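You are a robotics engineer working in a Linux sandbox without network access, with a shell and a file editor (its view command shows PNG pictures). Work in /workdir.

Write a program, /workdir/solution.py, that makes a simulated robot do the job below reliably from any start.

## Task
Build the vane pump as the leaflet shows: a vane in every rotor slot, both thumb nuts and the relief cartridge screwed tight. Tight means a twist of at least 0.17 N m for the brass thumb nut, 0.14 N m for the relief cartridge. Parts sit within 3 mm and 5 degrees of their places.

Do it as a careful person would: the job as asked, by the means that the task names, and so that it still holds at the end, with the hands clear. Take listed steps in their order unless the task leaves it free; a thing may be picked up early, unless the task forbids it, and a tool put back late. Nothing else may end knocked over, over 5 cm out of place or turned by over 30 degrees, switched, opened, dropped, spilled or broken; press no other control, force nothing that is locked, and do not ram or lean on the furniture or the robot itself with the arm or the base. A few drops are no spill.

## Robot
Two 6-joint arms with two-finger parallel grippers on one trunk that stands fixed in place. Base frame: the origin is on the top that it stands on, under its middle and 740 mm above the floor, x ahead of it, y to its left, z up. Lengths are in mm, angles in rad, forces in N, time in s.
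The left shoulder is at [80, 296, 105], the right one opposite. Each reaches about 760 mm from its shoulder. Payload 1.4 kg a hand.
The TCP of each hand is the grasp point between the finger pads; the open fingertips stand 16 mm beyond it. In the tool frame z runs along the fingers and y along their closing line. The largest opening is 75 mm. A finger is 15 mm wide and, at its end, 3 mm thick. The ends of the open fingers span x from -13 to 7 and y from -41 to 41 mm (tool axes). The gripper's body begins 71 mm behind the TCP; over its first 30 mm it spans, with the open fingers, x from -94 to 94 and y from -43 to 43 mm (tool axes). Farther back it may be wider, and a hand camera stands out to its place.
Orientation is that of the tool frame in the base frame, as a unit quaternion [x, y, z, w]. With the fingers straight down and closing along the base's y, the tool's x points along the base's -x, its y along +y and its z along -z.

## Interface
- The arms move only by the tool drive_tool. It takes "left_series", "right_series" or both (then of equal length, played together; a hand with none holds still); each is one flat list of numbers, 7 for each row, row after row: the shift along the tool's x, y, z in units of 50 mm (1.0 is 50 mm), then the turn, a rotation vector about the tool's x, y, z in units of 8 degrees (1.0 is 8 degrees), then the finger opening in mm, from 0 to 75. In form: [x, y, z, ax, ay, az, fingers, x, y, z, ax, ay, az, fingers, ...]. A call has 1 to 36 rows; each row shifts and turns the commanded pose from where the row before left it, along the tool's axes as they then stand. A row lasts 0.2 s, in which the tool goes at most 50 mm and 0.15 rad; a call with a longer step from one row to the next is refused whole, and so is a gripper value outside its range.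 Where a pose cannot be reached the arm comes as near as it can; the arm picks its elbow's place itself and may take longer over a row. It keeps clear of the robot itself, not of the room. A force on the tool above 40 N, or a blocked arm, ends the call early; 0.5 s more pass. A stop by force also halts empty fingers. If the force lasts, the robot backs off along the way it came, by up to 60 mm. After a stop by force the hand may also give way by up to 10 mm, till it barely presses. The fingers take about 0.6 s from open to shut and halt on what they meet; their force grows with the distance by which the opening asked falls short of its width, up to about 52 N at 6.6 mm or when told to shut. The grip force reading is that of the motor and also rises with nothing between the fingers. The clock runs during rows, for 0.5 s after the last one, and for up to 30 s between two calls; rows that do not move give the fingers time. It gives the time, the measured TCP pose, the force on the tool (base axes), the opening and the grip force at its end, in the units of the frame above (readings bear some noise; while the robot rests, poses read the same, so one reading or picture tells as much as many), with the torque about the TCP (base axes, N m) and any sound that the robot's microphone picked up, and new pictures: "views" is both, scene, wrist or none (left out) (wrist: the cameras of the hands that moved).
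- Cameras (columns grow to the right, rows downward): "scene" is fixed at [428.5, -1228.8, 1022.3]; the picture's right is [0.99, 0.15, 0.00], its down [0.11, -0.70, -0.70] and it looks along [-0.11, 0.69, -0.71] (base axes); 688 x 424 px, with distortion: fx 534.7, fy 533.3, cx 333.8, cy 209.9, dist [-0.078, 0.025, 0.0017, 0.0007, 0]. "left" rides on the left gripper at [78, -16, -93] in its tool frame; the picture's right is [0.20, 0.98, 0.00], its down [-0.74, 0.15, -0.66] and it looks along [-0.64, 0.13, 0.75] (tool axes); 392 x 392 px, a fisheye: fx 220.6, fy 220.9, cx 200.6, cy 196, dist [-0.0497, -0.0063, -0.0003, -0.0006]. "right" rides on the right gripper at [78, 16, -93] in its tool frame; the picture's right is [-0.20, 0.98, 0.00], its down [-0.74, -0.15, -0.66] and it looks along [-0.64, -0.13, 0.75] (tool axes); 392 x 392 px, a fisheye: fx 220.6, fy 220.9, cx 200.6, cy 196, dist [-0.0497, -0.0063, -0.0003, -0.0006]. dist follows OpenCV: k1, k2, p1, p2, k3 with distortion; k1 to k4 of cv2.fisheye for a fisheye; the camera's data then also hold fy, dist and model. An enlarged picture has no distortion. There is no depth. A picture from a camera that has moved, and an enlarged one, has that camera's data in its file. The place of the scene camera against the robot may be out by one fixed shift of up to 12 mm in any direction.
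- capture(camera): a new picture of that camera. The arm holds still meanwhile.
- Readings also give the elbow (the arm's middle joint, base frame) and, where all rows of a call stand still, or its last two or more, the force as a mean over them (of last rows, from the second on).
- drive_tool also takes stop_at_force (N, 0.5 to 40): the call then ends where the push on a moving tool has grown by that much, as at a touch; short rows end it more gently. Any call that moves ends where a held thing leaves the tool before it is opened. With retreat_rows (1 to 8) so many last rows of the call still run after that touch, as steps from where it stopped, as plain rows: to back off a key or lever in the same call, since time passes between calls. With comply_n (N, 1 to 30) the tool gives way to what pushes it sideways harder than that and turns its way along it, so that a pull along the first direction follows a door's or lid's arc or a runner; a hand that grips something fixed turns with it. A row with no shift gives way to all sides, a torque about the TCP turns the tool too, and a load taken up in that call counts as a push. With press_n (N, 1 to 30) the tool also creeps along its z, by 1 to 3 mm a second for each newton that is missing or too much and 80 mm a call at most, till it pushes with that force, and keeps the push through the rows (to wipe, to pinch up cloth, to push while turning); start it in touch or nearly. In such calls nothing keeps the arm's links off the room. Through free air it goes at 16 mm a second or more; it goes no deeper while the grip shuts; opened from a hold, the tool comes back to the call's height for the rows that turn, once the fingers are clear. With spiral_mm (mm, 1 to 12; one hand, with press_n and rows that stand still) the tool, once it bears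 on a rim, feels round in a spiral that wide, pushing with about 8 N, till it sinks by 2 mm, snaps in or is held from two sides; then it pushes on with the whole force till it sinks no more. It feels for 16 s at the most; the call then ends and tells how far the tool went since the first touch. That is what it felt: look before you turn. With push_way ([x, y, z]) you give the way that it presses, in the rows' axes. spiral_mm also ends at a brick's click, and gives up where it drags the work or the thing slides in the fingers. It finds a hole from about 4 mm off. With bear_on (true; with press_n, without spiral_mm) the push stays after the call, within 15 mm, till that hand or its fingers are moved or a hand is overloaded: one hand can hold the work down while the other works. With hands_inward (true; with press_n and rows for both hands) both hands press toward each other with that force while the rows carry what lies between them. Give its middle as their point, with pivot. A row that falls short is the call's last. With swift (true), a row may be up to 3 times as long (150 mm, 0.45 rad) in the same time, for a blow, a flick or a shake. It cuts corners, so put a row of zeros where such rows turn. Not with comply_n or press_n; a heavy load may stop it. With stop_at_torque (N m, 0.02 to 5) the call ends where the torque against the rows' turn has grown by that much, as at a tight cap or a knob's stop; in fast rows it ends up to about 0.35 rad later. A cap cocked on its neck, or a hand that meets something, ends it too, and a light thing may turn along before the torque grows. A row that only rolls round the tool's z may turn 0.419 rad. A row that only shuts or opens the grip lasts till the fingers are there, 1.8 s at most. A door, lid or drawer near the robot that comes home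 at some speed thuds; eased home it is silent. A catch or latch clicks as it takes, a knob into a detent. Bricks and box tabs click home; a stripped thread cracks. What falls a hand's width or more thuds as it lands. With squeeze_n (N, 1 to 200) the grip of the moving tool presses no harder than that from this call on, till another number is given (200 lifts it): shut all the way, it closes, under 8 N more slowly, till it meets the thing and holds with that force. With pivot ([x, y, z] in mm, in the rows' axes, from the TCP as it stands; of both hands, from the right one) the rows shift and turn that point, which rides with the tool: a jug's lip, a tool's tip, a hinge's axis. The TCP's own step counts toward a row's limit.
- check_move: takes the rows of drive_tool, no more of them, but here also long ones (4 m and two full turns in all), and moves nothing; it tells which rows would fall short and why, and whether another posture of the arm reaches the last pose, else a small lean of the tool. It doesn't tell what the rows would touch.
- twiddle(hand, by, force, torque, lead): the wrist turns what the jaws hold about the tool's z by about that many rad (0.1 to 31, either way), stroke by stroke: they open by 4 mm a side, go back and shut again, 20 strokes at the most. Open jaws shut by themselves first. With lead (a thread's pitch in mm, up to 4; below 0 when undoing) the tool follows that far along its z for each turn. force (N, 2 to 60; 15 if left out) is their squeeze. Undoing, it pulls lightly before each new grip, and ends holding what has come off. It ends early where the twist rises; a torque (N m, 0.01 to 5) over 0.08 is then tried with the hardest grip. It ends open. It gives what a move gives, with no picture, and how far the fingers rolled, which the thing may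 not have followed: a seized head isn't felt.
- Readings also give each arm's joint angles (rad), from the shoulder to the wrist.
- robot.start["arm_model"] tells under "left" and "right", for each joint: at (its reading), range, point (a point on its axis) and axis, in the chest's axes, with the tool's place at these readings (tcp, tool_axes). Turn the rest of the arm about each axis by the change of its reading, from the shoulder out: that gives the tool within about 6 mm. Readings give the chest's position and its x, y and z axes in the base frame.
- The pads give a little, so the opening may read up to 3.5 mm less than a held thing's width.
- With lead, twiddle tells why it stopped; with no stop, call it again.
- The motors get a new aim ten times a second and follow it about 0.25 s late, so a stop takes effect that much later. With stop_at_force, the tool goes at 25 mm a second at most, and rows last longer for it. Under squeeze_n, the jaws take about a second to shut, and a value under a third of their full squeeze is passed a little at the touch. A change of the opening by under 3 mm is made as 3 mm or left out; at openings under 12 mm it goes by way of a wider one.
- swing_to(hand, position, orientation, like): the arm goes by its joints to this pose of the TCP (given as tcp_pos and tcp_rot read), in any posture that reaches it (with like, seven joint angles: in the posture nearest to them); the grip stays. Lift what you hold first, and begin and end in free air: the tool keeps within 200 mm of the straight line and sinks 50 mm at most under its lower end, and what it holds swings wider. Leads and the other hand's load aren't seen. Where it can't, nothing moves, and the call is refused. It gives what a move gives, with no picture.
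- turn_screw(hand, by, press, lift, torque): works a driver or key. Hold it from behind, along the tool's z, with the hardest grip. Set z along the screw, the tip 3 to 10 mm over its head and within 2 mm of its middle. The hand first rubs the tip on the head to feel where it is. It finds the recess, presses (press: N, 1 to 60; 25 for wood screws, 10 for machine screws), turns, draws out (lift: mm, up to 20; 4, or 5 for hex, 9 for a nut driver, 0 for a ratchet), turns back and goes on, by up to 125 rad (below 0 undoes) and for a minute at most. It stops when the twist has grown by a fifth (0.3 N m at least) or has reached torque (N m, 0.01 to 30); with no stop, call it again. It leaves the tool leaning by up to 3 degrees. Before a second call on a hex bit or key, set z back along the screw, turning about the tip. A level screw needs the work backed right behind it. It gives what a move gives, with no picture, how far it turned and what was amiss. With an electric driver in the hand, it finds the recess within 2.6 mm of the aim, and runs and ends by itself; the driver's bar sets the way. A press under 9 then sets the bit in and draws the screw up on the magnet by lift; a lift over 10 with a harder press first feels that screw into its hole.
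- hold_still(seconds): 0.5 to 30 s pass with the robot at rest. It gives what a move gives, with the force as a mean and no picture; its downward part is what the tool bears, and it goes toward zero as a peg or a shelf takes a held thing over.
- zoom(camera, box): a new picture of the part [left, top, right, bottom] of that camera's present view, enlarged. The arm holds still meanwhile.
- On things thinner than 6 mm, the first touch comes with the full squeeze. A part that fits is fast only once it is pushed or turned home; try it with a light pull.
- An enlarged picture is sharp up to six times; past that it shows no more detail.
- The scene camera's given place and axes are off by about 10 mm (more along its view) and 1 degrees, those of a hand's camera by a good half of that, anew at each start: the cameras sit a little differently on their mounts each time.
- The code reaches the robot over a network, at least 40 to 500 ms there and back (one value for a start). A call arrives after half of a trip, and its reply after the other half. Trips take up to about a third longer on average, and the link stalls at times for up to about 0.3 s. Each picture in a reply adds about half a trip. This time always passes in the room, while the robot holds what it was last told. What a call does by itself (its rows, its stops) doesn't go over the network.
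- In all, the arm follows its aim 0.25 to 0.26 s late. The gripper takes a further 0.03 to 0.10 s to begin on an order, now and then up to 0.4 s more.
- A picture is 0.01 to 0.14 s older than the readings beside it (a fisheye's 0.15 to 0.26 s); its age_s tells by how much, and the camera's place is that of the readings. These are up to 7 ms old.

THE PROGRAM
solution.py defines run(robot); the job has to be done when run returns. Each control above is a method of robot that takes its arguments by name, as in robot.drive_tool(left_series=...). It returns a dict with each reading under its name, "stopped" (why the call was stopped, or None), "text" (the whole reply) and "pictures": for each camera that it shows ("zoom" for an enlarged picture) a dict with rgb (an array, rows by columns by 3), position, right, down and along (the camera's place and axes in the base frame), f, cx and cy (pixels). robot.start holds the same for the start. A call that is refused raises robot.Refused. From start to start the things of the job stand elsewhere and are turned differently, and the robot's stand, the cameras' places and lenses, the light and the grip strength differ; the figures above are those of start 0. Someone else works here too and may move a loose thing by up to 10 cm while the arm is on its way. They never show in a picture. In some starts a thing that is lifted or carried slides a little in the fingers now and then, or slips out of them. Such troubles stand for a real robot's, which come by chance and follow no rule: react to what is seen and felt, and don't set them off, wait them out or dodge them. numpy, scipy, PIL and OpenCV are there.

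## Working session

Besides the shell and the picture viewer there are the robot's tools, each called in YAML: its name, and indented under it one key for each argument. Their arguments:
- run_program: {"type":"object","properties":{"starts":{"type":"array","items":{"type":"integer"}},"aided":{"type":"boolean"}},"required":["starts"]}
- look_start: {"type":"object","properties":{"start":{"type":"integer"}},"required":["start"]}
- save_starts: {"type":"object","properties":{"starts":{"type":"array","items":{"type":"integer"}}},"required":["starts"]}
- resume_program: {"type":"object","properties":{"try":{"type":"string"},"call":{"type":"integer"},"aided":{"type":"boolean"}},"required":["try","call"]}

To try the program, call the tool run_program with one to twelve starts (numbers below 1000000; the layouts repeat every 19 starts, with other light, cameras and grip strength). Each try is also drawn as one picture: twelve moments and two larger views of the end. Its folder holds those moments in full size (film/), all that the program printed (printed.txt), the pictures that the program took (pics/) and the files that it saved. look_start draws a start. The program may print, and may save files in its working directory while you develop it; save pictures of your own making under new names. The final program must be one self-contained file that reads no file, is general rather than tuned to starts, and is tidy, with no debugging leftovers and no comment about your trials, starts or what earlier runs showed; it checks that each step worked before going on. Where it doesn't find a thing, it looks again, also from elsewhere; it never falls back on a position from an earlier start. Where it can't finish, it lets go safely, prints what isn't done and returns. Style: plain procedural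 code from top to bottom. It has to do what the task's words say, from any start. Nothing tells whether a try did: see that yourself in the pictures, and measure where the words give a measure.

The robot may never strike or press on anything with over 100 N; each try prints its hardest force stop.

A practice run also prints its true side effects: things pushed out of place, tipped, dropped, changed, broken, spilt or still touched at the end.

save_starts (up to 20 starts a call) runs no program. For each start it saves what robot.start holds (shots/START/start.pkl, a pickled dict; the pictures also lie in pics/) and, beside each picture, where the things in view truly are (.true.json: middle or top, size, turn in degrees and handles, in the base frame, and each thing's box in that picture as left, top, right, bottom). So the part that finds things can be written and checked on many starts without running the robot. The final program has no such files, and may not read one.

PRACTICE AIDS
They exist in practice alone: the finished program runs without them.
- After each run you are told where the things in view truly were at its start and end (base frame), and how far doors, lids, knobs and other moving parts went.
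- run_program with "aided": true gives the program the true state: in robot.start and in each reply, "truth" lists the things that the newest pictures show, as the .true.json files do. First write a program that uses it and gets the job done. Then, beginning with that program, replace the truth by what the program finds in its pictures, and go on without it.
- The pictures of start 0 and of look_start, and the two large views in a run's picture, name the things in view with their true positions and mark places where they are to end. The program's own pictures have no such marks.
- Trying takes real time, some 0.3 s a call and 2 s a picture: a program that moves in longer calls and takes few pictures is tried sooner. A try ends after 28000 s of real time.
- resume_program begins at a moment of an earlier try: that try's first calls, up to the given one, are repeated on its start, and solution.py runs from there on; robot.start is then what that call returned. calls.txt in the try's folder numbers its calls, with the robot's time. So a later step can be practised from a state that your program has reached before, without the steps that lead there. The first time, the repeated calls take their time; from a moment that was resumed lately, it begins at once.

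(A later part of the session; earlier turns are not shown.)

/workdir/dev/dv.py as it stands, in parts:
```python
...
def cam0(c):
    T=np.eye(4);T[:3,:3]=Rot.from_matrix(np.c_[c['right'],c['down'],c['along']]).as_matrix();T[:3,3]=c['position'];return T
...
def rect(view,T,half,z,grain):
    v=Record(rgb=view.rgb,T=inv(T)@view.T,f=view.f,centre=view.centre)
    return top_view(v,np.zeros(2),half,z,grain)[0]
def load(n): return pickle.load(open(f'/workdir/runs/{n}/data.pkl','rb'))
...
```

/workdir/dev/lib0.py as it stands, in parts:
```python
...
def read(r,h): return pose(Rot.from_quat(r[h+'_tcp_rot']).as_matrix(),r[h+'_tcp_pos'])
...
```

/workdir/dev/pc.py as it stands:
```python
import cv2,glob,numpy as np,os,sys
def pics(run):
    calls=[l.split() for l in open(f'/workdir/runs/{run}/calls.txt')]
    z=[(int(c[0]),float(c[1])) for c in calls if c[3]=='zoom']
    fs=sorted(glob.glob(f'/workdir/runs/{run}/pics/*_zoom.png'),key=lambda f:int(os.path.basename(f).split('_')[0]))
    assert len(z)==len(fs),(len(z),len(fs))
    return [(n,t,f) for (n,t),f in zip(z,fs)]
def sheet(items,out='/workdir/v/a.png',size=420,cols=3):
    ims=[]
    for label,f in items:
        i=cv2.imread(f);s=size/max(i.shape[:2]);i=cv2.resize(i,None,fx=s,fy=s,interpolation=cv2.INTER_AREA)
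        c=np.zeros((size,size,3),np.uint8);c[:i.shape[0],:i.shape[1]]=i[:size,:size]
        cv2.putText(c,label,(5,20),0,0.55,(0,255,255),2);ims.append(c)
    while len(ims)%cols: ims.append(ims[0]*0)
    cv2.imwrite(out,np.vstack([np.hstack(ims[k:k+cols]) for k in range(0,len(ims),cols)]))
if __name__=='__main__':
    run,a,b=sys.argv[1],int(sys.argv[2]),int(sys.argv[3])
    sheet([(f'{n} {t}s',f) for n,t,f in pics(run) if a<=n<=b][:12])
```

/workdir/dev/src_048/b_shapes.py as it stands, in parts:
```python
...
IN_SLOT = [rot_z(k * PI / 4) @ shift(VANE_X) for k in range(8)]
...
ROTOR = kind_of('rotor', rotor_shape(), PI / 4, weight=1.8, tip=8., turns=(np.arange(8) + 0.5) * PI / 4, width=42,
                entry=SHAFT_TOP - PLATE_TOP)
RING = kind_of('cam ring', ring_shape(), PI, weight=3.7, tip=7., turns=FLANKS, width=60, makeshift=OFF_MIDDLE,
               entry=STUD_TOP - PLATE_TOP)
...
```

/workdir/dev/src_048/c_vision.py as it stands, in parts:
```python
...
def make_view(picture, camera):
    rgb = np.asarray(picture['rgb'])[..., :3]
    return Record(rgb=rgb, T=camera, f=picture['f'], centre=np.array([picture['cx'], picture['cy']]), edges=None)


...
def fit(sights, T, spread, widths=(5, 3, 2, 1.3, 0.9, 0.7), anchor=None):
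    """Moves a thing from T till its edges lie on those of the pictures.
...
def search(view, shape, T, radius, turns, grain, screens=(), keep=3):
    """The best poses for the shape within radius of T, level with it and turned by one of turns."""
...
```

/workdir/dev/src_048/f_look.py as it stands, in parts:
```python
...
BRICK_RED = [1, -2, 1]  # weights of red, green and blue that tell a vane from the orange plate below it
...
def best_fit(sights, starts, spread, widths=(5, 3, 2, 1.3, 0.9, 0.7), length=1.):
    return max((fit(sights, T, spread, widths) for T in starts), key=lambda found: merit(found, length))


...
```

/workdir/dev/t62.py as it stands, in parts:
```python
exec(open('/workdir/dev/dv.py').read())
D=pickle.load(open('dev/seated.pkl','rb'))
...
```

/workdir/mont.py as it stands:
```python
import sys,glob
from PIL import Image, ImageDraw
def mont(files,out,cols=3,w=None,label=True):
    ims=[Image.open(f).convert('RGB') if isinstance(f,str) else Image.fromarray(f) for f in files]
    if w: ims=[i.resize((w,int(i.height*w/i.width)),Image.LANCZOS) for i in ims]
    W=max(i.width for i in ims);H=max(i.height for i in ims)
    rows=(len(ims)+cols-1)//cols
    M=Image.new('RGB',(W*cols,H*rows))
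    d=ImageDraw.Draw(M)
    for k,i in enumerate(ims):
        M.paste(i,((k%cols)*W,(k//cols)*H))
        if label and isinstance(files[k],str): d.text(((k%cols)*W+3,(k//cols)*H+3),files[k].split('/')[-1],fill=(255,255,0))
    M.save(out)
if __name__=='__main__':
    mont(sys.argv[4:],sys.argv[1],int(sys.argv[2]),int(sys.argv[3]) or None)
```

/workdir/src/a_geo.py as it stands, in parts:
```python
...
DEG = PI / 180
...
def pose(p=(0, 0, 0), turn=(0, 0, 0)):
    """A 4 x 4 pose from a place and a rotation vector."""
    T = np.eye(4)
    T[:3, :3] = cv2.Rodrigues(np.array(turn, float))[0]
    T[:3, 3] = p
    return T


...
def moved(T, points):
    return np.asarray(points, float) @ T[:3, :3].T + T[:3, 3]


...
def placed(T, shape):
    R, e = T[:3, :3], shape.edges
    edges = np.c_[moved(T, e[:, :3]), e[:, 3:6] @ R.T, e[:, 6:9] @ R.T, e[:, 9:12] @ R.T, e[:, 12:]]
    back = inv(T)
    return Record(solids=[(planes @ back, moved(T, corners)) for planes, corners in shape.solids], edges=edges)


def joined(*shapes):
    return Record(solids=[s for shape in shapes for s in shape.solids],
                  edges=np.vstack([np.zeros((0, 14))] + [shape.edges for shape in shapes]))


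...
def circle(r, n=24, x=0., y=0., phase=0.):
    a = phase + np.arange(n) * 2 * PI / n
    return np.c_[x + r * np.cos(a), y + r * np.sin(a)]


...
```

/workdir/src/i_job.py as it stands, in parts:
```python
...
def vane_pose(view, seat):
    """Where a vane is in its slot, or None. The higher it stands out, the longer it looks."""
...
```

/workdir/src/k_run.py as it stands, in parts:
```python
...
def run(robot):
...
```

```bash
cd /workdir; cat > dev/chk.py <<'E'
exec(open('/workdir/dev/dv.py').read())
import json
from pc import pics
SH=joined(RING.shape,ROTOR.shape)
def check(run,x,y,yaw):
    P=pose((x,y,52),(0,0,yaw*DEG));out=[];best=None
    for n,t,f in pics(run):
        if t<500: continue
        c=json.load(open(f[:-3]+'json'));C=cam0(c)
        d=moved(inv(C),np.array([x,y,76.]))
        im=cv2.imread(f)[...,::-1].copy()
        uv=np.array([c['cx'],c['cy']])+c['f']*d[:2]/max(d[2],1)
        if d[2]<0 or norm(d)>260 or not(0<uv[0]<im.shape[1] and 0<uv[1]<im.shape[0]) or c['f']/norm(d)<2.2: continue
        v=make_view(dict(c,rgb=im),C)
        top=rect(v,P,45,24,0.5).astype(float)
        if ((top@BRICK_RED)>13).sum()<500: continue
        st=[U for _,U in search(v,SH,P,25,np.arange(-3,4)*0.03,0.5,(),2)]
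        fd=best_fit([(v,SH,())],st,(5,5,10,.06,.06,.06),(7,5,3,2,1.3,.9,.7))
        if fd.score<0.3: continue
        ps=[vane_pose(v,fd.T@S) for S in IN_SLOT]
        k=sum(p is not None for p in ps)
        r=[np.nan if p is None else norm((inv(fd.T)@p)[:2,3]) for p in ps]
        out.append((n,k,fd.score,r,v,fd.T))
        if sum(o[1]==8 for o in out)>=3: break
    out.sort(key=lambda o:(-o[1],o[0]))
    for o in out[:3]: print(run,o[0],o[1],'%.2f'%o[2],np.array(o[3]).round(1),flush=True)
    im=np.ascontiguousarray(rect(out[0][4],out[0][5],30,24,0.15))
    cv2.circle(im,(200,200),int(23.5/.15),(0,255,0),1)
    cv2.putText(im,run[4:],(5,20),0,0.6,(255,255,0),2)
    return im[...,::-1]
ims=[check(a.split(',')[0],*map(float,a.split(',')[1:])) for a in sys.argv[2:]]
while len(ims)%2: ims.append(ims[0]*0)
cv2.imwrite(sys.argv[1],np.vstack([np.hstack(ims[k:k+2]) for k in range(0,len(ims),2)]))
E
cd /workdir; (PYTHONPATH=dev timeout 400 python dev/chk.py v/a1.png 048_start183,322,-117,-45 048_start187,378,173,45 &  PYTHONPATH=dev timeout 400 python dev/chk.py v/a2.png 048_start191,295,-60,90 048_start195,322,-117,-45; wait); python -c "
import cv2,numpy as np
cv2.imwrite('v/a.png',np.vstack([cv2.imread('v/a1.png'),cv2.imread('v/a2.png')]))"
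```

```text
Traceback (most recent call last):
Traceback (most recent call last):
  File "/workdir/dev/chk.py", line 1, in <module>
    exec(open('/workdir/dev/dv.py').read())
    ~~~~^^^^^^^^^^^^^^^^^^^^^^^^^^^^^^^^^^^
  File "<string>", line 4, in <module>
  File "/workdir/src/a_geo.py", line 13, in <module>
    import cv2
ModuleNotFoundError: No module named 'cv2'
  File "/workdir/dev/chk.py", line 1, in <module>
    exec(open('/workdir/dev/dv.py').read())
    ~~~~^^^^^^^^^^^^^^^^^^^^^^^^^^^^^^^^^^^
  File "<string>", line 4, in <module>
  File "/workdir/src/a_geo.py", line 13, in <module>
    import cv2
ModuleNotFoundError: No module named 'cv2'
[ WARN:0@0.011] global loadsave.cpp:275 findDecoder imread_('v/a1.png'): can't open/read file: check file path/integrity
[ WARN:0@0.011] global loadsave.cpp:275 findDecoder imread_('v/a2.png'): can't open/read file: check file path/integrity
Traceback (most recent call last):
  File "<string>", line 3, in <module>
    cv2.imwrite('v/a.png',np.vstack([cv2.imread('v/a1.png'),cv2.imread('v/a2.png')]))
    ~~~~~~~~~~~^^^^^^^^^^^^^^^^^^^^^^^^^^^^^^^^^^^^^^^^^^^^^^^^^^^^^^^^^^^^^^^^^^^^^^
cv2.error: OpenCV(4.12.0) :-1: error: (-5:Bad argument) in function 'imwrite'
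> Overload resolution failed:
>  - img data type = object is not supported
>  - Expected Ptr<cv::UMat> for argument 'img'
```

View /workdir/v/a.png

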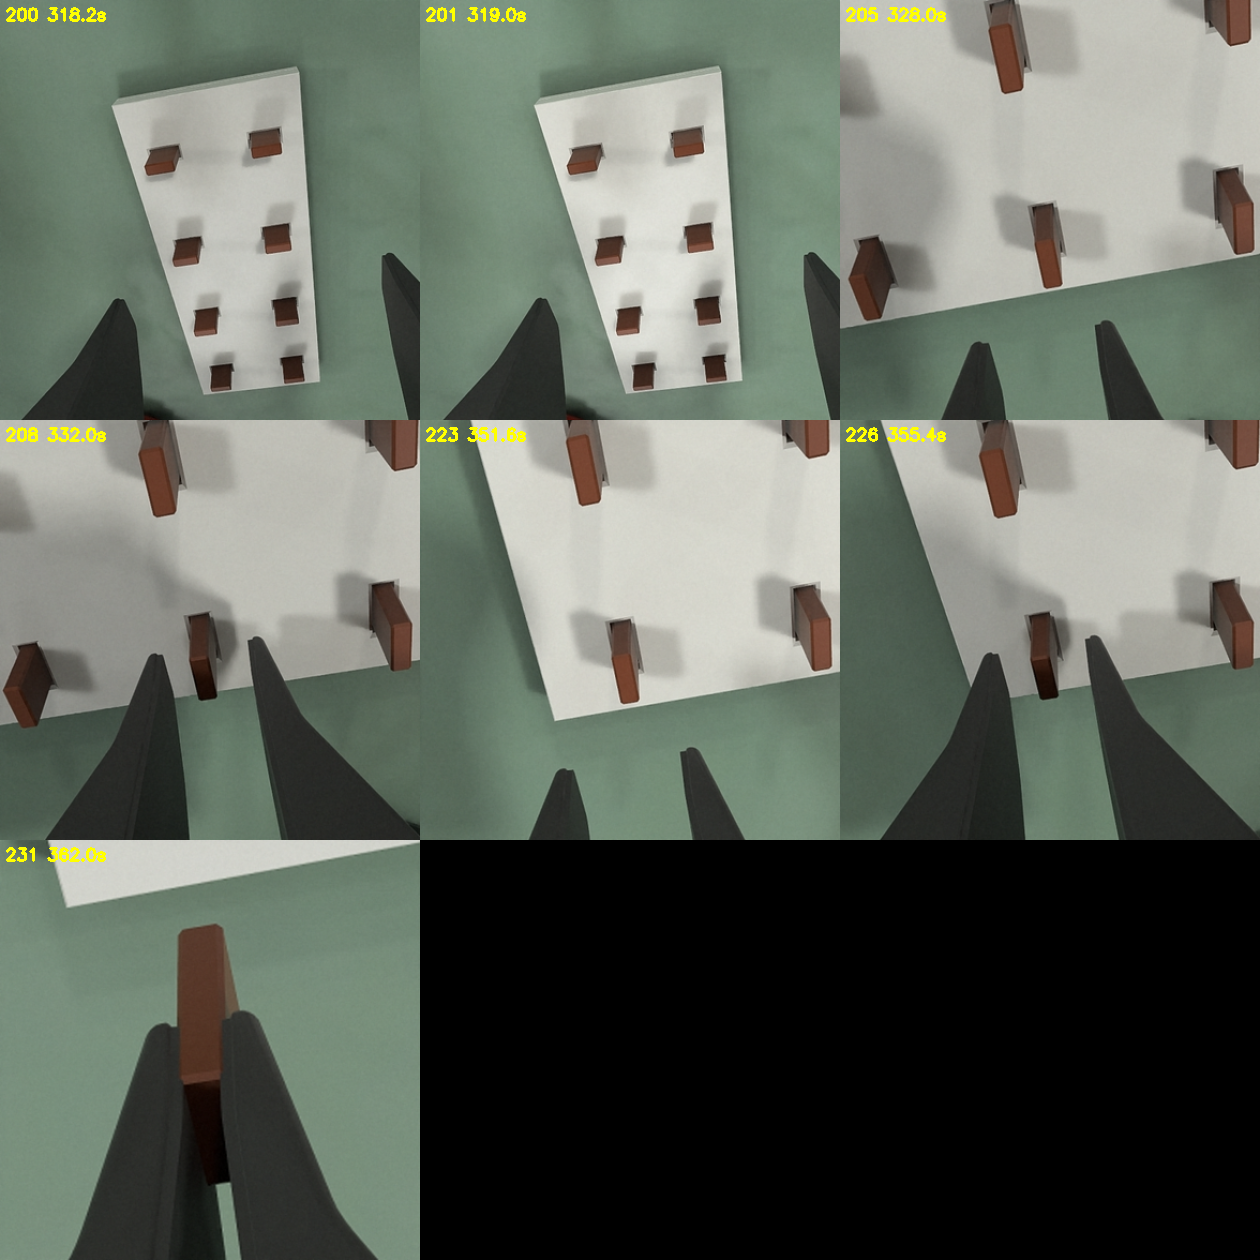

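```bash
cd /workdir; (timeout 400 python dev/chk.py v/a1.png 048_start183,322,-117,-45 048_start187,378,173,45 &  timeout 400 python dev/chk.py v/a2.png 048_start191,295,-60,90 048_start195,322,-117,-45; wait); python -c "
import cv2,numpy as np
cv2.imwrite('v/a.png',np.vstack([cv2.imread('v/a1.png'),cv2.imread('v/a2.png')]))"
```

```text
048_start183 458 8 0.44 [20.3 14.4 14.6 14.5 15.7 16.5 16.4 15.2]
048_start183 465 8 0.46 [15.  14.5 14.7 14.5 15.6 16.1 16.2 15.2]
048_start183 454 7 0.44 [ nan 14.5 14.6 14.5 15.7 16.5 16.3 15.3]
048_start191 711 8 0.40 [14.3 18.9 16.  15.7 15.2 14.9 14.2 15.5]
048_start191 717 8 0.39 [14.1 15.7 15.9 15.8 15.3 14.9 14.2 15.5]
048_start191 723 8 0.42 [14.1 16.4 15.9 15.7 15.2 14.9 14.3 15.5]
048_start195 505 8 0.58 [17.  14.6 18.5 14.9 14.4 15.8 16.3 15.8]
048_start195 517 8 0.57 [16.9 14.7 22.  14.8 14.4 15.9 16.3 15.8]
048_start195 524 8 0.58 [17.  14.8 14.6 14.9 14.4 15.8 16.2 15.6]
048_start187 868 8 0.43 [15.6 14.9 15.6 15.9 15.7 14.5 23.3 14.3]
048_start187 874 8 0.43 [15.6 15.1 15.6 15.9 15.7 14.4 22.9 14.2]
048_start187 880 8 0.50 [15.7 15.  15.6 15.9 15.7 14.4 14.5 14.3]
```

View /workdir/v/a.png

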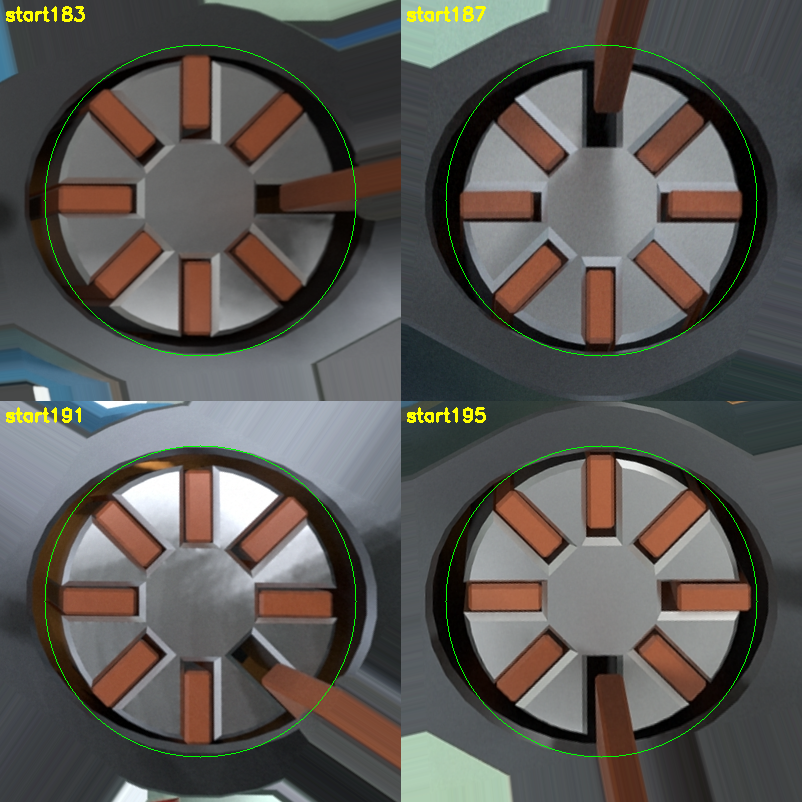

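```bash
cd /workdir; python - <<'E'
s=open('dev/chk.py').read()
s=s.replace("        out.append((n,k,fd.score,r,v,fd.T))\n        if sum(o[1]==8 for o in out)>=3: break\n",
"        hs=[0 if p is None else (inv(fd.T)@p)[2,3] for p in ps]\n        if k==8 and max(hs)<3: out.append((n,k,fd.score,r,v,fd.T));break\n")
s=s.replace("while len(ims)%2","while len(ims)%3").replace("ims[k:k+2]) for k in range(0,len(ims),2)","ims[k:k+3]) for k in range(0,len(ims),3)")
open('dev/chk.py','w').write(s)
E
(timeout 500 python dev/chk.py v/a1.png 048_start183,322,-117,-45 048_start186,322,-117,-45 048_start187,378,173,45 048_start188,322,-188,-45 048_start189,322,-188,-45 048_start190,322,-188,-45 &  timeout 500 python dev/chk.py v/a2.png 048_start191,295,-60,90 048_start192,295,-160,90 048_start193,322,-188,-45 048_start194,322,-188,-45 048_start195,322,-117,-45 048_start197,322,-188,-45; wait); python -c "
import cv2,numpy as np
cv2.imwrite('v/a.png',cv2.resize(np.vstack([cv2.imread('v/a1.png'),cv2.imread('v/a2.png')]),None,fx=.75,fy=.75,interpolation=cv2.INTER_AREA))"; ls shots/6 shots/6/pics; ls -d runs/*_start6 runs/*_start25 runs/*_start44 runs/*_start63 runs/*_start82 runs/*_start101 runs/*_start120 2>/dev/null
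```

```text
048_start183 465 8 0.46 [15.  14.5 14.7 14.5 15.6 16.1 16.2 15.2]
048_start191 711 8 0.40 [14.3 18.9 16.  15.7 15.2 14.9 14.2 15.5]
048_start186 516 8 0.54 [15.  14.8 15.9 14.6 16.1 16.9 16.4 15.7]
048_start192 531 8 0.43 [15.3 15.9 16.6 16.5 14.9 13.2 15.4 15.5]
048_start193 444 8 0.44 [13.8 13.6 14.  15.2 16.3 17.5 16.9 15.4]
048_start187 880 8 0.50 [15.7 15.  15.6 15.9 15.7 14.4 14.5 14.3]
048_start194 474 8 0.43 [14.4 15.1 14.  14.4 17.8 17.5 16.2 15.5]
048_start188 498 8 0.41 [14.9 14.9 12.5 14.9 18.4 14.7 14.8 15. ]
048_start195 524 8 0.58 [17.  14.8 14.6 14.9 14.4 15.8 16.2 15.6]
shots/6:
pics
start.pkl

shots/6/pics:
000_left.json
000_left.png
000_left.true.json
000_right.json
000_right.png
000_right.true.json
000_scene.json
000_scene.png
000_scene.true.json
runs/021_start25
runs/030_start25
runs/031_start44
runs/044_start6Traceback (most recent call last):
  File "/workdir/dev/chk.py", line 31, in <module>
    ims=[check(a.split(',')[0],*map(float,a.split(',')[1:])) for a in sys.argv[2:]]
         ~~~~~^^^^^^^^^^^^^^^^^^^^^^^^^^^^^^^^^^^^^^^^^^^^^^
  File "/workdir/dev/chk.py", line 27, in check
    im=np.ascontiguousarray(rect(out[0][4],out[0][5],30,24,0.15))
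                                 ~~~^^^
IndexError: list index out of range
Traceback (most recent call last):
  File "/workdir/dev/chk.py", line 31, in <module>
    ims=[check(a.split(',')[0],*map(float,a.split(',')[1:])) for a in sys.argv[2:]]
         ~~~~~^^^^^^^^^^^^^^^^^^^^^^^^^^^^^^^^^^^^^^^^^^^^^^
  File "/workdir/dev/chk.py", line 27, in check
    im=np.ascontiguousarray(rect(out[0][4],out[0][5],30,24,0.15))
                                 ~~~^^^
IndexError: list index out of range
```

look_start:
  start: 6

```text
clock: 0.0
left_tcp_pos: [397.7, 293.9, 116.5]
left_tcp_rot: [-0.002, 1.0, -0.006, -0.005]
left_contact_force: [-0.1, 0.5, -0.2]
left_ft_torque: [-0.03, -0.01, 0.02]
left_width: 75.1
left_gripper_force: 0.1
left_joint angles: [0.01, 0.44, 0.0, 1.323, 1.391, 1.559, 0.014]
left_elbow: [191.9, 299.0, 343.9]
right_tcp_pos: [388.2, -219.4, 123.4]
right_tcp_rot: [-0.005, 1.0, 0.004, -0.009]
right_contact_force: [-0.2, -0.8, 0.9]
right_ft_torque: [-0.01, -0.02, 0.02]
right_width: 75.1
right_gripper_force: 0.0
right_joint angles: [0.209, 0.443, 0.0, 1.292, 1.422, 1.56, 0.201]
right_elbow: [189.8, -272.0, 343.9]
chest position: [0.1, -0.1, 105.1]
chest axes: [[1.0, 0.0, 0.0], [0.0, 1.0, 0.0], [0.0, 0.0, 1.0]]
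pictures: runs/049_start6/pics/000_scene.png, runs/049_start6/pics/000_right.png, runs/049_start6/pics/000_left.png
```

View /workdir/runs/049_start6/pics/000_scene.png

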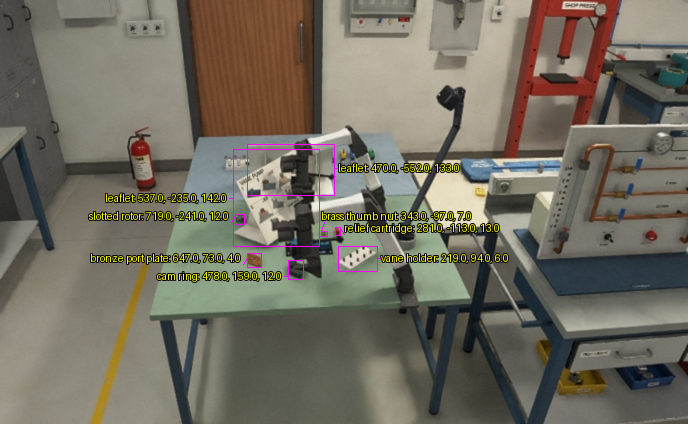

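```bash
cd /workdir; python - <<'E'
import json
seen={}
for c in ('scene','left','right'):
    d=json.load(open(f'shots/6/pics/000_{c}.true.json'))
    for t in (d if isinstance(d,list) else d.get('things',d)):
        print(c,{k:v for k,v in t.items() if k!='box'})
E
cat runs/044_start6/printed.txt | head -20; cat runs/031_start44/printed.txt | head -20; cat dev/t65.py
```

```text
scene {'name': 'bronze port plate', 'centre': [647.0, 73.0, 4.0], 'size': [100.0, 60.0, 8.0], 'yaw': 121.0, 'tilt': 0, 'foot_top_z': [0.0, 8.0]}
scene {'name': 'cam ring', 'centre': [478.0, 159.0, 12.0], 'size': [100.0, 60.0, 24.0], 'yaw': 113.0, 'tilt': 0, 'foot_top_z': [0.0, 24.0]}
scene {'name': 'slotted rotor', 'centre': [719.0, -241.0, 12.0], 'size': [42.0, 42.0, 24.0], 'yaw': -98.0, 'tilt': 0, 'foot_top_z': [0.0, 24.0]}
scene {'name': 'pump vane', 'centre': [252.0, 148.0, 16.0], 'size': [11.0, 4.0, 24.0], 'yaw': -50.0, 'tilt': 0, 'foot_top_z': [4.0, 28.0]}
scene {'name': 'pump vane', 'centre': [278.0, 117.0, 16.0], 'size': [11.0, 4.0, 24.0], 'yaw': -50.0, 'tilt': 0, 'foot_top_z': [4.0, 28.0]}
scene {'name': 'clear pump cover', 'centre': [528.0, -129.0, 6.0], 'size': [100.0, 60.0, 12.0], 'yaw': 154.0, 'tilt': 0, 'foot_top_z': [0.0, 12.0]}
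scene {'name': 'brass thumb nut', 'centre': [343.0, -97.0, 7.0], 'size': [25.0, 25.0, 13.0], 'yaw': 28.0, 'tilt': 0, 'foot_top_z': [0.0, 13.0]}
scene {'name': 'relief cartridge', 'centre': [281.0, -113.0, 13.0], 'size': [26.0, 26.0, 42.0], 'yaw': -95.0, 'tilt': 90, 'foot_top_z': [0.0, 26.0]}
scene {'name': 'leaflet', 'centre': [537.0, -235.0, 142.0], 'size': [420.0, 193.0, 265.0], 'yaw': -128.0, 'tilt': 2, 'foot_top_z': [0.0, 283.0]}
scene {'name': 'vane holder', 'centre': [219.0, 94.0, 6.0], 'size': [160.0, 70.0, 12.0], 'yaw': -140.0, 'tilt': 0, 'foot_top_z': [0.0, 12.0]}
scene {'name': 'leaflet', 'centre': [470.0, -552.0, 133.0], 'size': [420.0, 193.0, 265.0], 'yaw': 0.0, 'tilt': 0, 'foot_top_z': [0.0, 265.0]}
left {'name': 'bronze port plate', 'centre': [647.0, 73.0, 4.0], 'size': [100.0, 60.0, 8.0], 'yaw': 121.0, 'tilt': 0, 'foot_top_z': [0.0, 8.0]}
left {'name': 'cam ring', 'centre': [478.0, 159.0, 12.0], 'size': [100.0, 60.0, 24.0], 'yaw': 113.0, 'tilt': 0, 'foot_top_z': [0.0, 24.0]}
left {'name': 'slotted rotor', 'centre': [719.0, -241.0, 12.0], 'size': [42.0, 42.0, 24.0], 'yaw': -98.0, 'tilt': 0, 'foot_top_z': [0.0, 24.0]}
left {'name': 'pump vane', 'centre': [252.0, 148.0, 16.0], 'size': [11.0, 4.0, 24.0], 'yaw': -50.0, 'tilt': 0, 'foot_top_z': [4.0, 28.0]}
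left {'name': 'pump vane', 'centre': [278.0, 117.0, 16.0], 'size': [11.0, 4.0, 24.0], 'yaw': -50.0, 'tilt': 0, 'foot_top_z': [4.0, 28.0]}
left {'name': 'clear pump cover', 'centre': [528.0, -129.0, 6.0], 'size': [100.0, 60.0, 12.0], 'yaw': 154.0, 'tilt': 0, 'foot_top_z': [0.0, 12.0]}
left {'name': 'brass thumb nut', 'centre': [343.0, -97.0, 7.0], 'size': [25.0, 25.0, 13.0], 'yaw': 28.0, 'tilt': 0, 'foot_top_z': [0.0, 13.0]}
left {'name': 'relief cartridge', 'centre': [281.0, -113.0, 13.0], 'size': [26.0, 26.0, 42.0], 'yaw': -95.0, 'tilt': 90, 'foot_top_z': [0.0, 26.0]}
left {'name': 'leaflet', 'centre': [537.0, -235.0, 142.0], 'size': [420.0, 193.0, 265.0], 'yaw': -128.0, 'tilt': 2, 'foot_top_z': [0.0, 283.0]}
left {'name': 'vane holder', 'centre': [219.0, 94.0, 6.0], 'size': [160.0, 70.0, 12.0], 'yaw': -140.0, 'tilt': 0, 'foot_top_z': [0.0, 12.0]}
left {'name': 'leaflet', 'centre': [470.0, -552.0, 133.0], 'size': [420.0, 193.0, 265.0], 'yaw': 0.0, 'tilt': 0, 'foot_top_z': [0.0, 265.0]}
right {'name': 'bronze port plate', 'centre': [647.0, 73.0, 4.0], 'size': [100.0, 60.0, 8.0], 'yaw': 121.0, 'tilt': 0, 'foot_top_z': [0.0, 8.0]}
right {'name': 'cam ring', 'centre': [478.0, 159.0, 12.0], 'size': [100.0, 60.0, 24.0], 'yaw': 113.0, 'tilt': 0, 'foot_top_z': [0.0, 24.0]}
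right {'name': 'slotted rotor', 'centre': [719.0, -241.0, 12.0], 'size': [42.0, 42.0, 24.0], 'yaw': -98.0, 'tilt': 0, 'foot_top_z': [0.0, 24.0]}
right {'name': 'pump vane', 'centre': [252.0, 148.0, 16.0], 'size': [11.0, 4.0, 24.0], 'yaw': -50.0, 'tilt': 0, 'foot_top_z': [4.0, 28.0]}
right {'name': 'pump vane', 'centre': [278.0, 117.0, 16.0], 'size': [11.0, 4.0, 24.0], 'yaw': -50.0, 'tilt': 0, 'foot_top_z': [4.0, 28.0]}
right {'name': 'clear pump cover', 'centre': [528.0, -129.0, 6.0], 'size': [100.0, 60.0, 12.0], 'yaw': 154.0, 'tilt': 0, 'foot_top_z': [0.0, 12.0]}
right {'name': 'brass thumb nut', 'centre': [343.0, -97.0, 7.0], 'size': [25.0, 25.0, 13.0], 'yaw': 28.0, 'tilt': 0, 'foot_top_z': [0.0, 13.0]}
right {'name': 'relief cartridge', 'centre': [281.0, -113.0, 13.0], 'size': [26.0, 26.0, 42.0], 'yaw': -95.0, 'tilt': 90, 'foot_top_z': [0.0, 26.0]}
right {'name': 'leaflet', 'centre': [537.0, -235.0, 142.0], 'size': [420.0, 193.0, 265.0], 'yaw': -128.0, 'tilt': 2, 'foot_top_z': [0.0, 283.0]}
right {'name': 'vane holder', 'centre': [219.0, 94.0, 6.0], 'size': [160.0, 70.0, 12.0], 'yaw': -140.0, 'tilt': 0, 'foot_top_z': [0.0, 12.0]}
right {'name': 'leaflet', 'centre': [470.0, -552.0, 133.0], 'size': [420.0, 193.0, 265.0], 'yaw': 0.0, 'tilt': 0, 'foot_top_z': [0.0, 265.0]}
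Trouble: the rotor is nowhere to be seen.
Trouble: the rotor is nowhere to be seen.
Trouble: the rotor is nowhere to be seen.
Trouble: the rotor is nowhere to be seen.
Trouble: the rotor is nowhere to be seen.
Trouble: the rotor is nowhere to be seen.
Trouble: the rotor is nowhere to be seen.
Not done: rotor, cam ring, vane 1, vane 2, vane 3, vane 4, vane 5, vane 6, vane 7, vane 8, cover, first thumb nut, second thumb nut, relief cartridge.
exec(open('/workdir/dev/dv.py').read())
import re
D=pickle.load(open('dev/seated.pkl','rb'))
def VV(k):
    v=k['view'];return Record(rgb=cv2.imdecode(v['rgb'],1),T=v['T'],f=v['f'],centre=v['centre'],edges=None)
def radial(view,T):
    U=seen_in_slot(view,T)
    if U is None: return np.nan
    along=np.arange(-12,12,0.1)
    red=colours_at(view,U,[(a,0,23.7) for a in along])@BRICK_RED
    b=along[red<0.6*np.median(red[abs(along)<2])]
    hi,lo=b[b>0].min(initial=12),b[b<0].max(initial=-12)
    return (hi+lo)/2 if abs(hi-lo-11)<1.5 else np.nan
L=[];logs={}
for run,p,k in D:
    if p['tag']!='rotor' or int(run[:3])<33: continue
    if run not in logs: logs[run]=open(f'runs/{run}/log.txt').read().split('\n')
    lines=logs[run];i=next(i for i,l in enumerate(lines) if '#%d '%k['n'] in l)
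    def back(word):
        j=i
        while word not in lines[j]: j-=1
        return np.array(re.search(r'\[([^\]]*)\]',lines[j]).group(1).split(),float),j
    (lo,j1),(dp,j2),(ln,_)=back('lowered'),back('dipped'),back('lined')
    if j2>j1: lo=dp
    T=k['T0'];out=np.sign((T[:2,3]-p['T'][:2,3])@T[:2,0])
    r=15.5+out*radial(VV(k),T)
    ang=abs(wrap(np.arctan2(*(T[:2,3]-p['T'][:2,3])[::-1])-yaw_of([t for n,t,_ in k['things'] if n=='pump body'][0]),PI))/DEG
    hand=k['hand'];camout=np.sign(hand[:2,0]@(T[:2,3]-p['T'][:2,3]))
    L.append((r,15.5+out*lo[0],15.5+out*dp[0],15.5+out*ln[0],lo[2],ang,camout,180-tilt_of(hand)/DEG,out*lo[4]/DEG,int(run[:3])))
L=np.array(L);ok=~np.isnan(L[:,0]);print(len(L),ok.sum());L=L[ok]
print(np.percentile(L[:,0],[0,2,10,25,50,75,90,98,100]))
print(np.corrcoef(L.T)[0])
for a0,a1 in((0,23),(23,68),(68,91)):
    for c in(-1,1):
        m=(L[:,5]>=a0)&(L[:,5]<a1)&(L[:,6]==c)
        if m.any(): print(a0,c,m.sum(),np.percentile(L[m,0],[0,10,50,90,100]),L[m,1].mean(),L[m,1].std())
print(L[np.argsort(-L[:,0])][:14])
from PIL import Image
Image.fromarray(scatter([(L[L[:,6]>0,1],L[L[:,6]>0,0],(255,0,0)),(L[L[:,6]<0,1],L[L[:,6]<0,0],(0,0,255))],(13,18),(13,20),600)).save('v/a.png')
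hop=L[:,0]-np.maximum(L[:,1],14.5)
for c in(-1,1):
  for t0,t1 in((0,6),(6,30)):
    for h0,h1 in((0,13),(13,14.5),(14.5,20)):
        m=(L[:,6]==c)&(L[:,7]>=t0)&(L[:,7]<t1)&(L[:,4]>=h0)&(L[:,4]<h1)
        if m.any(): print('cam',c,'tilt',t0,'h',h0,m.sum(),'r',np.percentile(L[m,0],[0,50,90,100]),'hop',np.percentile(hop[m],[0,50,90,100]))
Image.fromarray(np.hstack([scatter([(L[L[:,6]>0,j],hop[L[:,6]>0],(255,0,0)),(L[L[:,6]<0,j],hop[L[:,6]<0],(0,0,255))],xr,(-3,5),600) for j,xr in((4,(10,17)),(8,(-5,5)),(1,(13,18)))])).save('v/a.png')cat: runs/044_start6/printed.txt: No such file or directory
```

```bash
cd /workdir; timeout 300 python dev/t65.py; grep -E "lined|dipped|lowered|STEP" runs/045_start170/log.txt | sed -n '/STEP 5/,/STEP 13/p' | cut -c1-130
```

```text
371 371
[13.85 14.2  14.45 14.9  15.55 16.22 17.   17.93 19.35]
[ 1.    0.63  0.57 -0.19  0.02  0.01  0.51 -0.   -0.58  0.02]
0 -1 47 [14.2  14.53 14.9  15.71 19.35] 14.938723404255322 0.4667981340610512
0 1 47 [14.7  15.21 15.85 16.76 17.7 ] 15.882978723404253 0.42456443208789274
23 -1 89 [13.9  14.35 15.05 16.24 18.05] 14.725056179775283 0.627851917693733
23 1 96 [14.5  15.25 16.15 17.52 18.2 ] 16.328125 0.7137566586087538
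68 -1 49 [13.85 14.2  14.9  16.17 17.5 ] 14.478571428571428 0.5681118027361897
68 1 43 [14.65 15.46 16.2  16.75 17.55] 16.71651162790698 0.5587647660852284
[[19.35 14.85 15.43 15.26 15.17  0.32 -1.   10.91  0.   45.  ]
 [18.25 14.9  15.07 15.8  15.29  1.21 -1.   10.48  0.57 45.  ]
 [18.2  17.56 16.65 15.07 12.45 44.75  1.    2.81 -2.29 43.  ]
 [18.2  17.7  16.66 15.55 12.25 44.99  1.    2.95 -2.86 43.  ]
 [18.05 13.59 14.48 15.5  12.06 45.31 -1.    1.75  2.29 33.  ]
 [18.   15.39 15.17 15.86 12.62 44.93 -1.    1.99  1.72 33.  ]
 [18.   16.44 16.32 15.38 12.29 45.24  1.    3.47 -1.15 43.  ]
 [17.95 17.06 16.2  15.01 11.53 44.58  1.    2.52 -2.29 45.  ]
 [17.9  14.56 14.56 15.83 15.89 45.09 -1.    1.12  1.15 45.  ]
 [17.85 14.61 14.61 15.44 16.15 44.58 -1.    1.38  1.15 45.  ]
 [17.8  17.4  16.5  15.24 12.15 45.39  1.    3.44 -2.29 45.  ]
 [17.8  16.93 16.42 15.28 13.66 44.44  1.    2.12 -2.29 43.  ]
 [17.7  16.04 16.04 15.67 15.7   0.08  1.    1.92 -0.57 33.  ]
 [17.65 18.27 17.17 15.39 12.43 44.97  1.    4.32 -3.44 38.  ]]
cam -1 tilt 0 h 0 60 r [13.9  14.85 15.82 18.05] hop [-1.07  0.19  0.82  3.55]
cam -1 tilt 0 h 13 47 r [14.05 15.   15.91 17.55] hop [-0.85 -0.03  1.07  2.1 ]
cam -1 tilt 0 h 14.5 30 r [14.05 14.9  15.96 17.9 ] hop [-0.82  0.05  1.37  3.34]
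cam -1 tilt 6 h 0 18 r [14.4  15.18 15.97 17.5 ] hop [-0.29  0.24  0.81  2.2 ]
cam -1 tilt 6 h 13 9 r [13.85 15.1  16.22 16.3 ] hop [-0.91 -0.23  0.61  1.08]
cam -1 tilt 6 h 14.5 21 r [14.35 15.1  17.5  19.35] hop [-1.07  0.3   2.61  4.5 ]
cam 1 tilt 0 h 0 68 r [14.65 16.2  17.48 18.2 ] hop [-2.68 -0.27  0.6   1.56]
cam 1 tilt 0 h 13 53 r [15.1  16.   17.04 17.8 ] hop [-1.24 -0.09  0.39  1.19]
cam 1 tilt 0 h 14.5 30 r [14.5  16.17 17.23 17.7 ] hop [-1.02  0.22  0.89  1.66]
cam 1 tilt 6 h 0 23 r [14.7  15.9  16.65 17.25] hop [-1.91 -0.46  0.47  0.97]
cam 1 tilt 6 h 13 4 r [14.85 15.55 17.   17.45] hop [-1.14  0.04  0.57  0.67]
cam 1 tilt 6 h 14.5 8 r [15.15 15.75 15.92 15.95] hop [-0.98 -0.4   0.01  0.31]
 266.7 STEP 5 fit_vane [1]
 307.7 lined miss 1.0 [ 0.18 -0.24 27.05  0.    0.01 -0.  ] moved 23.4
 313.2 lined miss 0.5 [-0.24 -0.11 27.67 -0.    0.02  0.  ] moved 2.7
 313.2 lined miss 0.6 [-0.34 -0.03 28.   -0.    0.02  0.01] moved 0.0
 315.9 dipped [ 1.19 -0.54 17.99 -0.02 -0.02  0.01] entry 24.0 [-1.4, -0.7, -0.7]
 317.4 lowered [ 1.99 -0.8  13.43 -0.02 -0.04  0.01] [-1.1, -1.6, 0.4]
 321.2 STEP 6 fit_vane [2]
 352.5 lined miss 0.7 [-0.38 -0.33 26.49 -0.01  0.01  0.01] moved 25.5
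 355.7 lined miss 0.3 [-0.21 -0.36 27.43 -0.01  0.02 -0.  ] moved 2.5
 355.7 lined miss 0.5 [-0.49 -0.2  27.3  -0.01  0.02  0.  ] moved 0.0
 358.3 dipped [ 0.7   0.35 17.43  0.01 -0.02  0.  ] entry 24.0 [-2.3, -1.4, -0.4]
 359.8 lowered [ 1.56  0.54 11.53  0.02 -0.04  0.  ] [-2.0, -1.3, 0.3]
 363.7 STEP 7 fit_vane [3]
 390.2 lined miss 0.9 [-0.44 -0.04 26.24  0.01  0.01 -0.01] moved 25.1
 393.6 lined miss 0.9 [-0.4  -0.25 26.51 -0.    0.01 -0.01] moved 0.8
 395.1 dipped [ 1.26 -0.73 17.66 -0.01 -0.02 -0.01] entry 24.0 [-2.1, -1.4, -1.2]
 396.6 lowered [ 1.5  -0.79 13.13 -0.01 -0.03 -0.01] [-1.7, -1.3, -0.3]
 400.4 STEP 8 fit_vane [4]
 434.6 lined miss 0.6 [-0.43  0.25 26.98  0.01  0.01 -0.01] moved 20.9
 434.6 lined miss 0.4 [-0.15  0.14 27.71  0.01  0.01 -0.01] moved 0.0
 437.3 dipped [ 0.53 -0.75 17.1  -0.02 -0.02 -0.01] entry 24.0 [-2.1, -2.6, 0.2]
 438.9 lowered [ 0.81 -1.13 11.95 -0.03 -0.03 -0.01] [-2.5, -0.9, -0.6]
 442.9 STEP 9 fit_vane [5]
 473.6 lined miss 0.4 [-0.09 -0.28 27.65 -0.01  0.01 -0.  ] moved 21.6
 480.3 lined miss 0.7 [-0.   -0.17 27.97 -0.01  0.02 -0.  ] moved 1.9
 480.3 lined miss 0.9 [ 0.17 -0.11 27.71 -0.01  0.01 -0.01] moved 0.0
 483.0 dipped [ 0.65  0.89 17.39  0.03 -0.   -0.01] entry 24.0 [-1.1, -0.3, -0.1]
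 484.5 lowered [ 0.9   1.4  11.85  0.05 -0.01 -0.01] [-2.7, -1.2, 1.1]
 488.4 STEP 10 fit_vane [6]
 519.9 lined miss 0.7 [ 0.22  0.52 26.97  0.01 -0.    0.  ] moved 16.7
 519.9 lined miss 0.9 [ 0.57  0.22 27.23  0.01 -0.01 -0.  ] moved 0.0
 522.6 dipped [-0.25 -0.5  15.94 -0.02  0.01 -0.  ] entry 24.0 [-2.9, -1.5, -2.1]
 526.3 STEP 11 fit_vane [7]
 553.8 lined miss 0.7 [-0.26 -0.5  26.69 -0.    0.01 -0.  ] moved 21.2
 558.3 lined miss 0.6 [-0.44 -0.28 26.98  0.    0.02  0.  ] moved 2.1
 560.7 lined miss 0.9 [ 0.06 -0.09 26.57 -0.    0.01 -0.01] moved 1.9
 564.2 lined miss 1.0 [-0.77 -0.44 27.59 -0.    0.02  0.01] moved 2.2
 565.7 dipped [ 0.85 -0.1  16.34  0.01 -0.02  0.01] entry 24.0 [-2.1, -0.1, -0.7]
 567.2 lowered [ 1.46  0.35 12.21  0.02 -0.03  0.01] [-0.5, 0.9, 1.8]
 571.0 STEP 12 fit_vane [8]
 606.9 lined miss 0.8 [ 0.46 -0.25 26.42 -0.01 -0.01  0.01] moved 23.8
 609.3 lined miss 0.7 [ 0.21 -0.19 26.81 -0.01 -0.01  0.01] moved 1.1
 610.8 dipped [-0.66  0.98 17.38  0.02  0.01  0.01] entry 24.0 [-2.7, -2.5, -0.8]
 612.3 lowered [-0.79  1.08 11.56  0.04  0.02  0.01] [-2.6, -1.6, 0.9]
 616.3 STEP 13 stack ['cover', 76.0]
```

```bash
cd /workdir; cat > /tmp/sl.py <<'E'
import re,glob
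for d in sorted(glob.glob('/workdir/runs/048_start*')):
    calls=[l.split() for l in open(d+'/calls.txt')]
    s=''.join(c[3][0] for c in calls)
    for m in re.finditer(r'(?<=zz)dzd+zd*zd{3,}zz',s):
        print(d[-3:],m.start()+1,m.end(),calls[m.start()][1],m.group())
E
python /tmp/sl.py; python dev/pc.py 048_start188 280 510 >/dev/null; python - <<'E'
calls=[l.split() for l in open('/workdir/runs/048_start188/calls.txt')]
print(''.join(c[3][0] for c in calls)[200:540])
E
```

```text
191 314 340 370.1 dzddddzddzdddddddddddddddzz
191 341 374 400.7 dzddddddzdddzdddddddddddddddddddzz
dzddzddddddddzddzzddddddddzzdddddzzddddddzzddzddzzshdzddzddddzdzzddzzdzzddddddzzshdzddzdddddzdzzddddzzddzzdddddddzzshdzddzdddddzdzzddddzzdddddddzzshdzddzddddzdzzdddzzdzzdddddzzshdzddzddddzdzzdddzzddzzdzzdddddzzshdzddzddddddzdzzdzzdddddzzshdzddzdddddzdzzddzzddzzdddddzzshdzddzddddddzdzzddzzdzzdddddzzddzshdzddzdddddzdzzddddddzzdzzdddddzzddzz
```

```bash
cd /workdir; cat > dev/chk2.py <<'E'
exec(open('/workdir/dev/dv.py').read())
import json,re
from pc import pics
SH=joined(RING.shape,ROTOR.shape)
def check(run,x,y,yaw,lo=0,hi=9999):
    P=pose((x,y,52),(0,0,yaw*DEG));ims=[]
    s=''.join(l.split()[3][0] for l in open(f'/workdir/runs/{run}/calls.txt'))
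    ends={m.end()-1 for m in re.finditer(r'd{4,}zz',s)}
    for n,t,f in pics(run):
        if n not in ends or not lo<=n<=hi: continue
        c=json.load(open(f[:-3]+'json'));C=cam0(c)
        d=moved(inv(C),np.array([x,y,76.]))
        if d[2]<0 or norm(d)>260 or c['f']/norm(d)<2.2: continue
        v=make_view(dict(c,rgb=cv2.imread(f)[...,::-1].copy()),C)
        st=[U for _,U in search(v,SH,P,25,np.arange(-3,4)*0.03,0.5,(),2)]
        fd=best_fit([(v,SH,())],st,(5,5,10,.06,.06,.06),(7,5,3,2,1.3,.9,.7))
        if fd.score<0.3: continue
        fr=fit([(v,ROTOR.shape,[placed(fd.T,RING.shape)])],fd.T,(1,1,.2,.003,.003,.05),(2,1.3,.9,.7))
        ps=[vane_pose(v,fr.T@S) for S in IN_SLOT]
        r=[np.nan if p is None else norm((inv(fr.T)@p)[:2,3]) for p in ps]
        print(run,n,'%.2f'%fd.score,(inv(fd.T)@fr.T)[:2,3],np.array(r).round(1),flush=True)
        im=np.ascontiguousarray(rect(v,fr.T,30,24,0.15));cv2.circle(im,(200,200),int(23.5/.15),(0,255,0),1)
        cv2.putText(im,run[9:]+' %d'%n,(5,20),0,0.6,(255,255,0),2);ims.append(im[...,::-1])
    return ims
ims=sum([check(a.split(',')[0],*map(float,a.split(',')[1:])) for a in sys.argv[1:]],[])[-12:]
while len(ims)%4: ims.append(ims[0]*0)
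cv2.imwrite('v/a.png',cv2.resize(np.vstack([np.hstack(ims[k:k+4]) for k in range(0,len(ims),4)]),None,fx=.8,fy=.8,interpolation=cv2.INTER_AREA))
E
python dev/chk2.py 048_start188,322,-188,-45,270,520 048_start191,295,-60,90,300,380
```

```text
048_start188 279 0.34 [0.05 0.39] [ nan  nan  nan  nan  nan  nan 14.6  nan]
048_start188 301 0.42 [-0.02 -0.01] [nan nan 16. nan nan nan nan nan]
048_start188 314 0.38 [0.03 0.41] [ nan  nan 14.4  nan  nan  nan 14.6  nan]
048_start188 336 0.42 [-0.36 -0.03] [ nan 19.9 14.4  nan  nan  nan  nan  nan]
048_start188 345 0.56 [0.1  0.18] [ nan 14.6 14.6  nan  nan  nan 14.5  nan]
048_start188 375 0.44 [-0.03  0.1 ] [ nan 14.6 16.7  nan  nan 15.1 14.6  nan]
048_start188 409 0.59 [-0.11 -0.09] [ nan 15.1 14.8 15.   nan 14.7 14.6  nan]
048_start188 436 0.44 [-0.17 -0.01] [14.4 14.9 15.1 15.2  nan 14.8 14.5  nan]
048_start188 467 0.41 [-0.33  0.01] [14.3 17.6 15.  15.2 17.2 14.7 14.4  nan]
048_start188 498 0.41 [-0.25 -0.18] [15.  15.2 12.7 14.8 18.  14.5 14.6 15.2]
048_start191 303 0.31 [0.16 0.21] [ nan  nan  nan 11.6  nan  nan  nan  nan]
048_start191 312 0.38 [0.   0.61] [ nan  nan  nan 17.9  nan  nan  nan  nan]
048_start191 339 0.38 [0.03 0.62] [ nan  nan  nan 16.9  nan  nan  nan  nan]
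048_start191 373 0.39 [0.02 0.63] [ nan  nan  nan 15.9  nan  nan  nan  nan]
```

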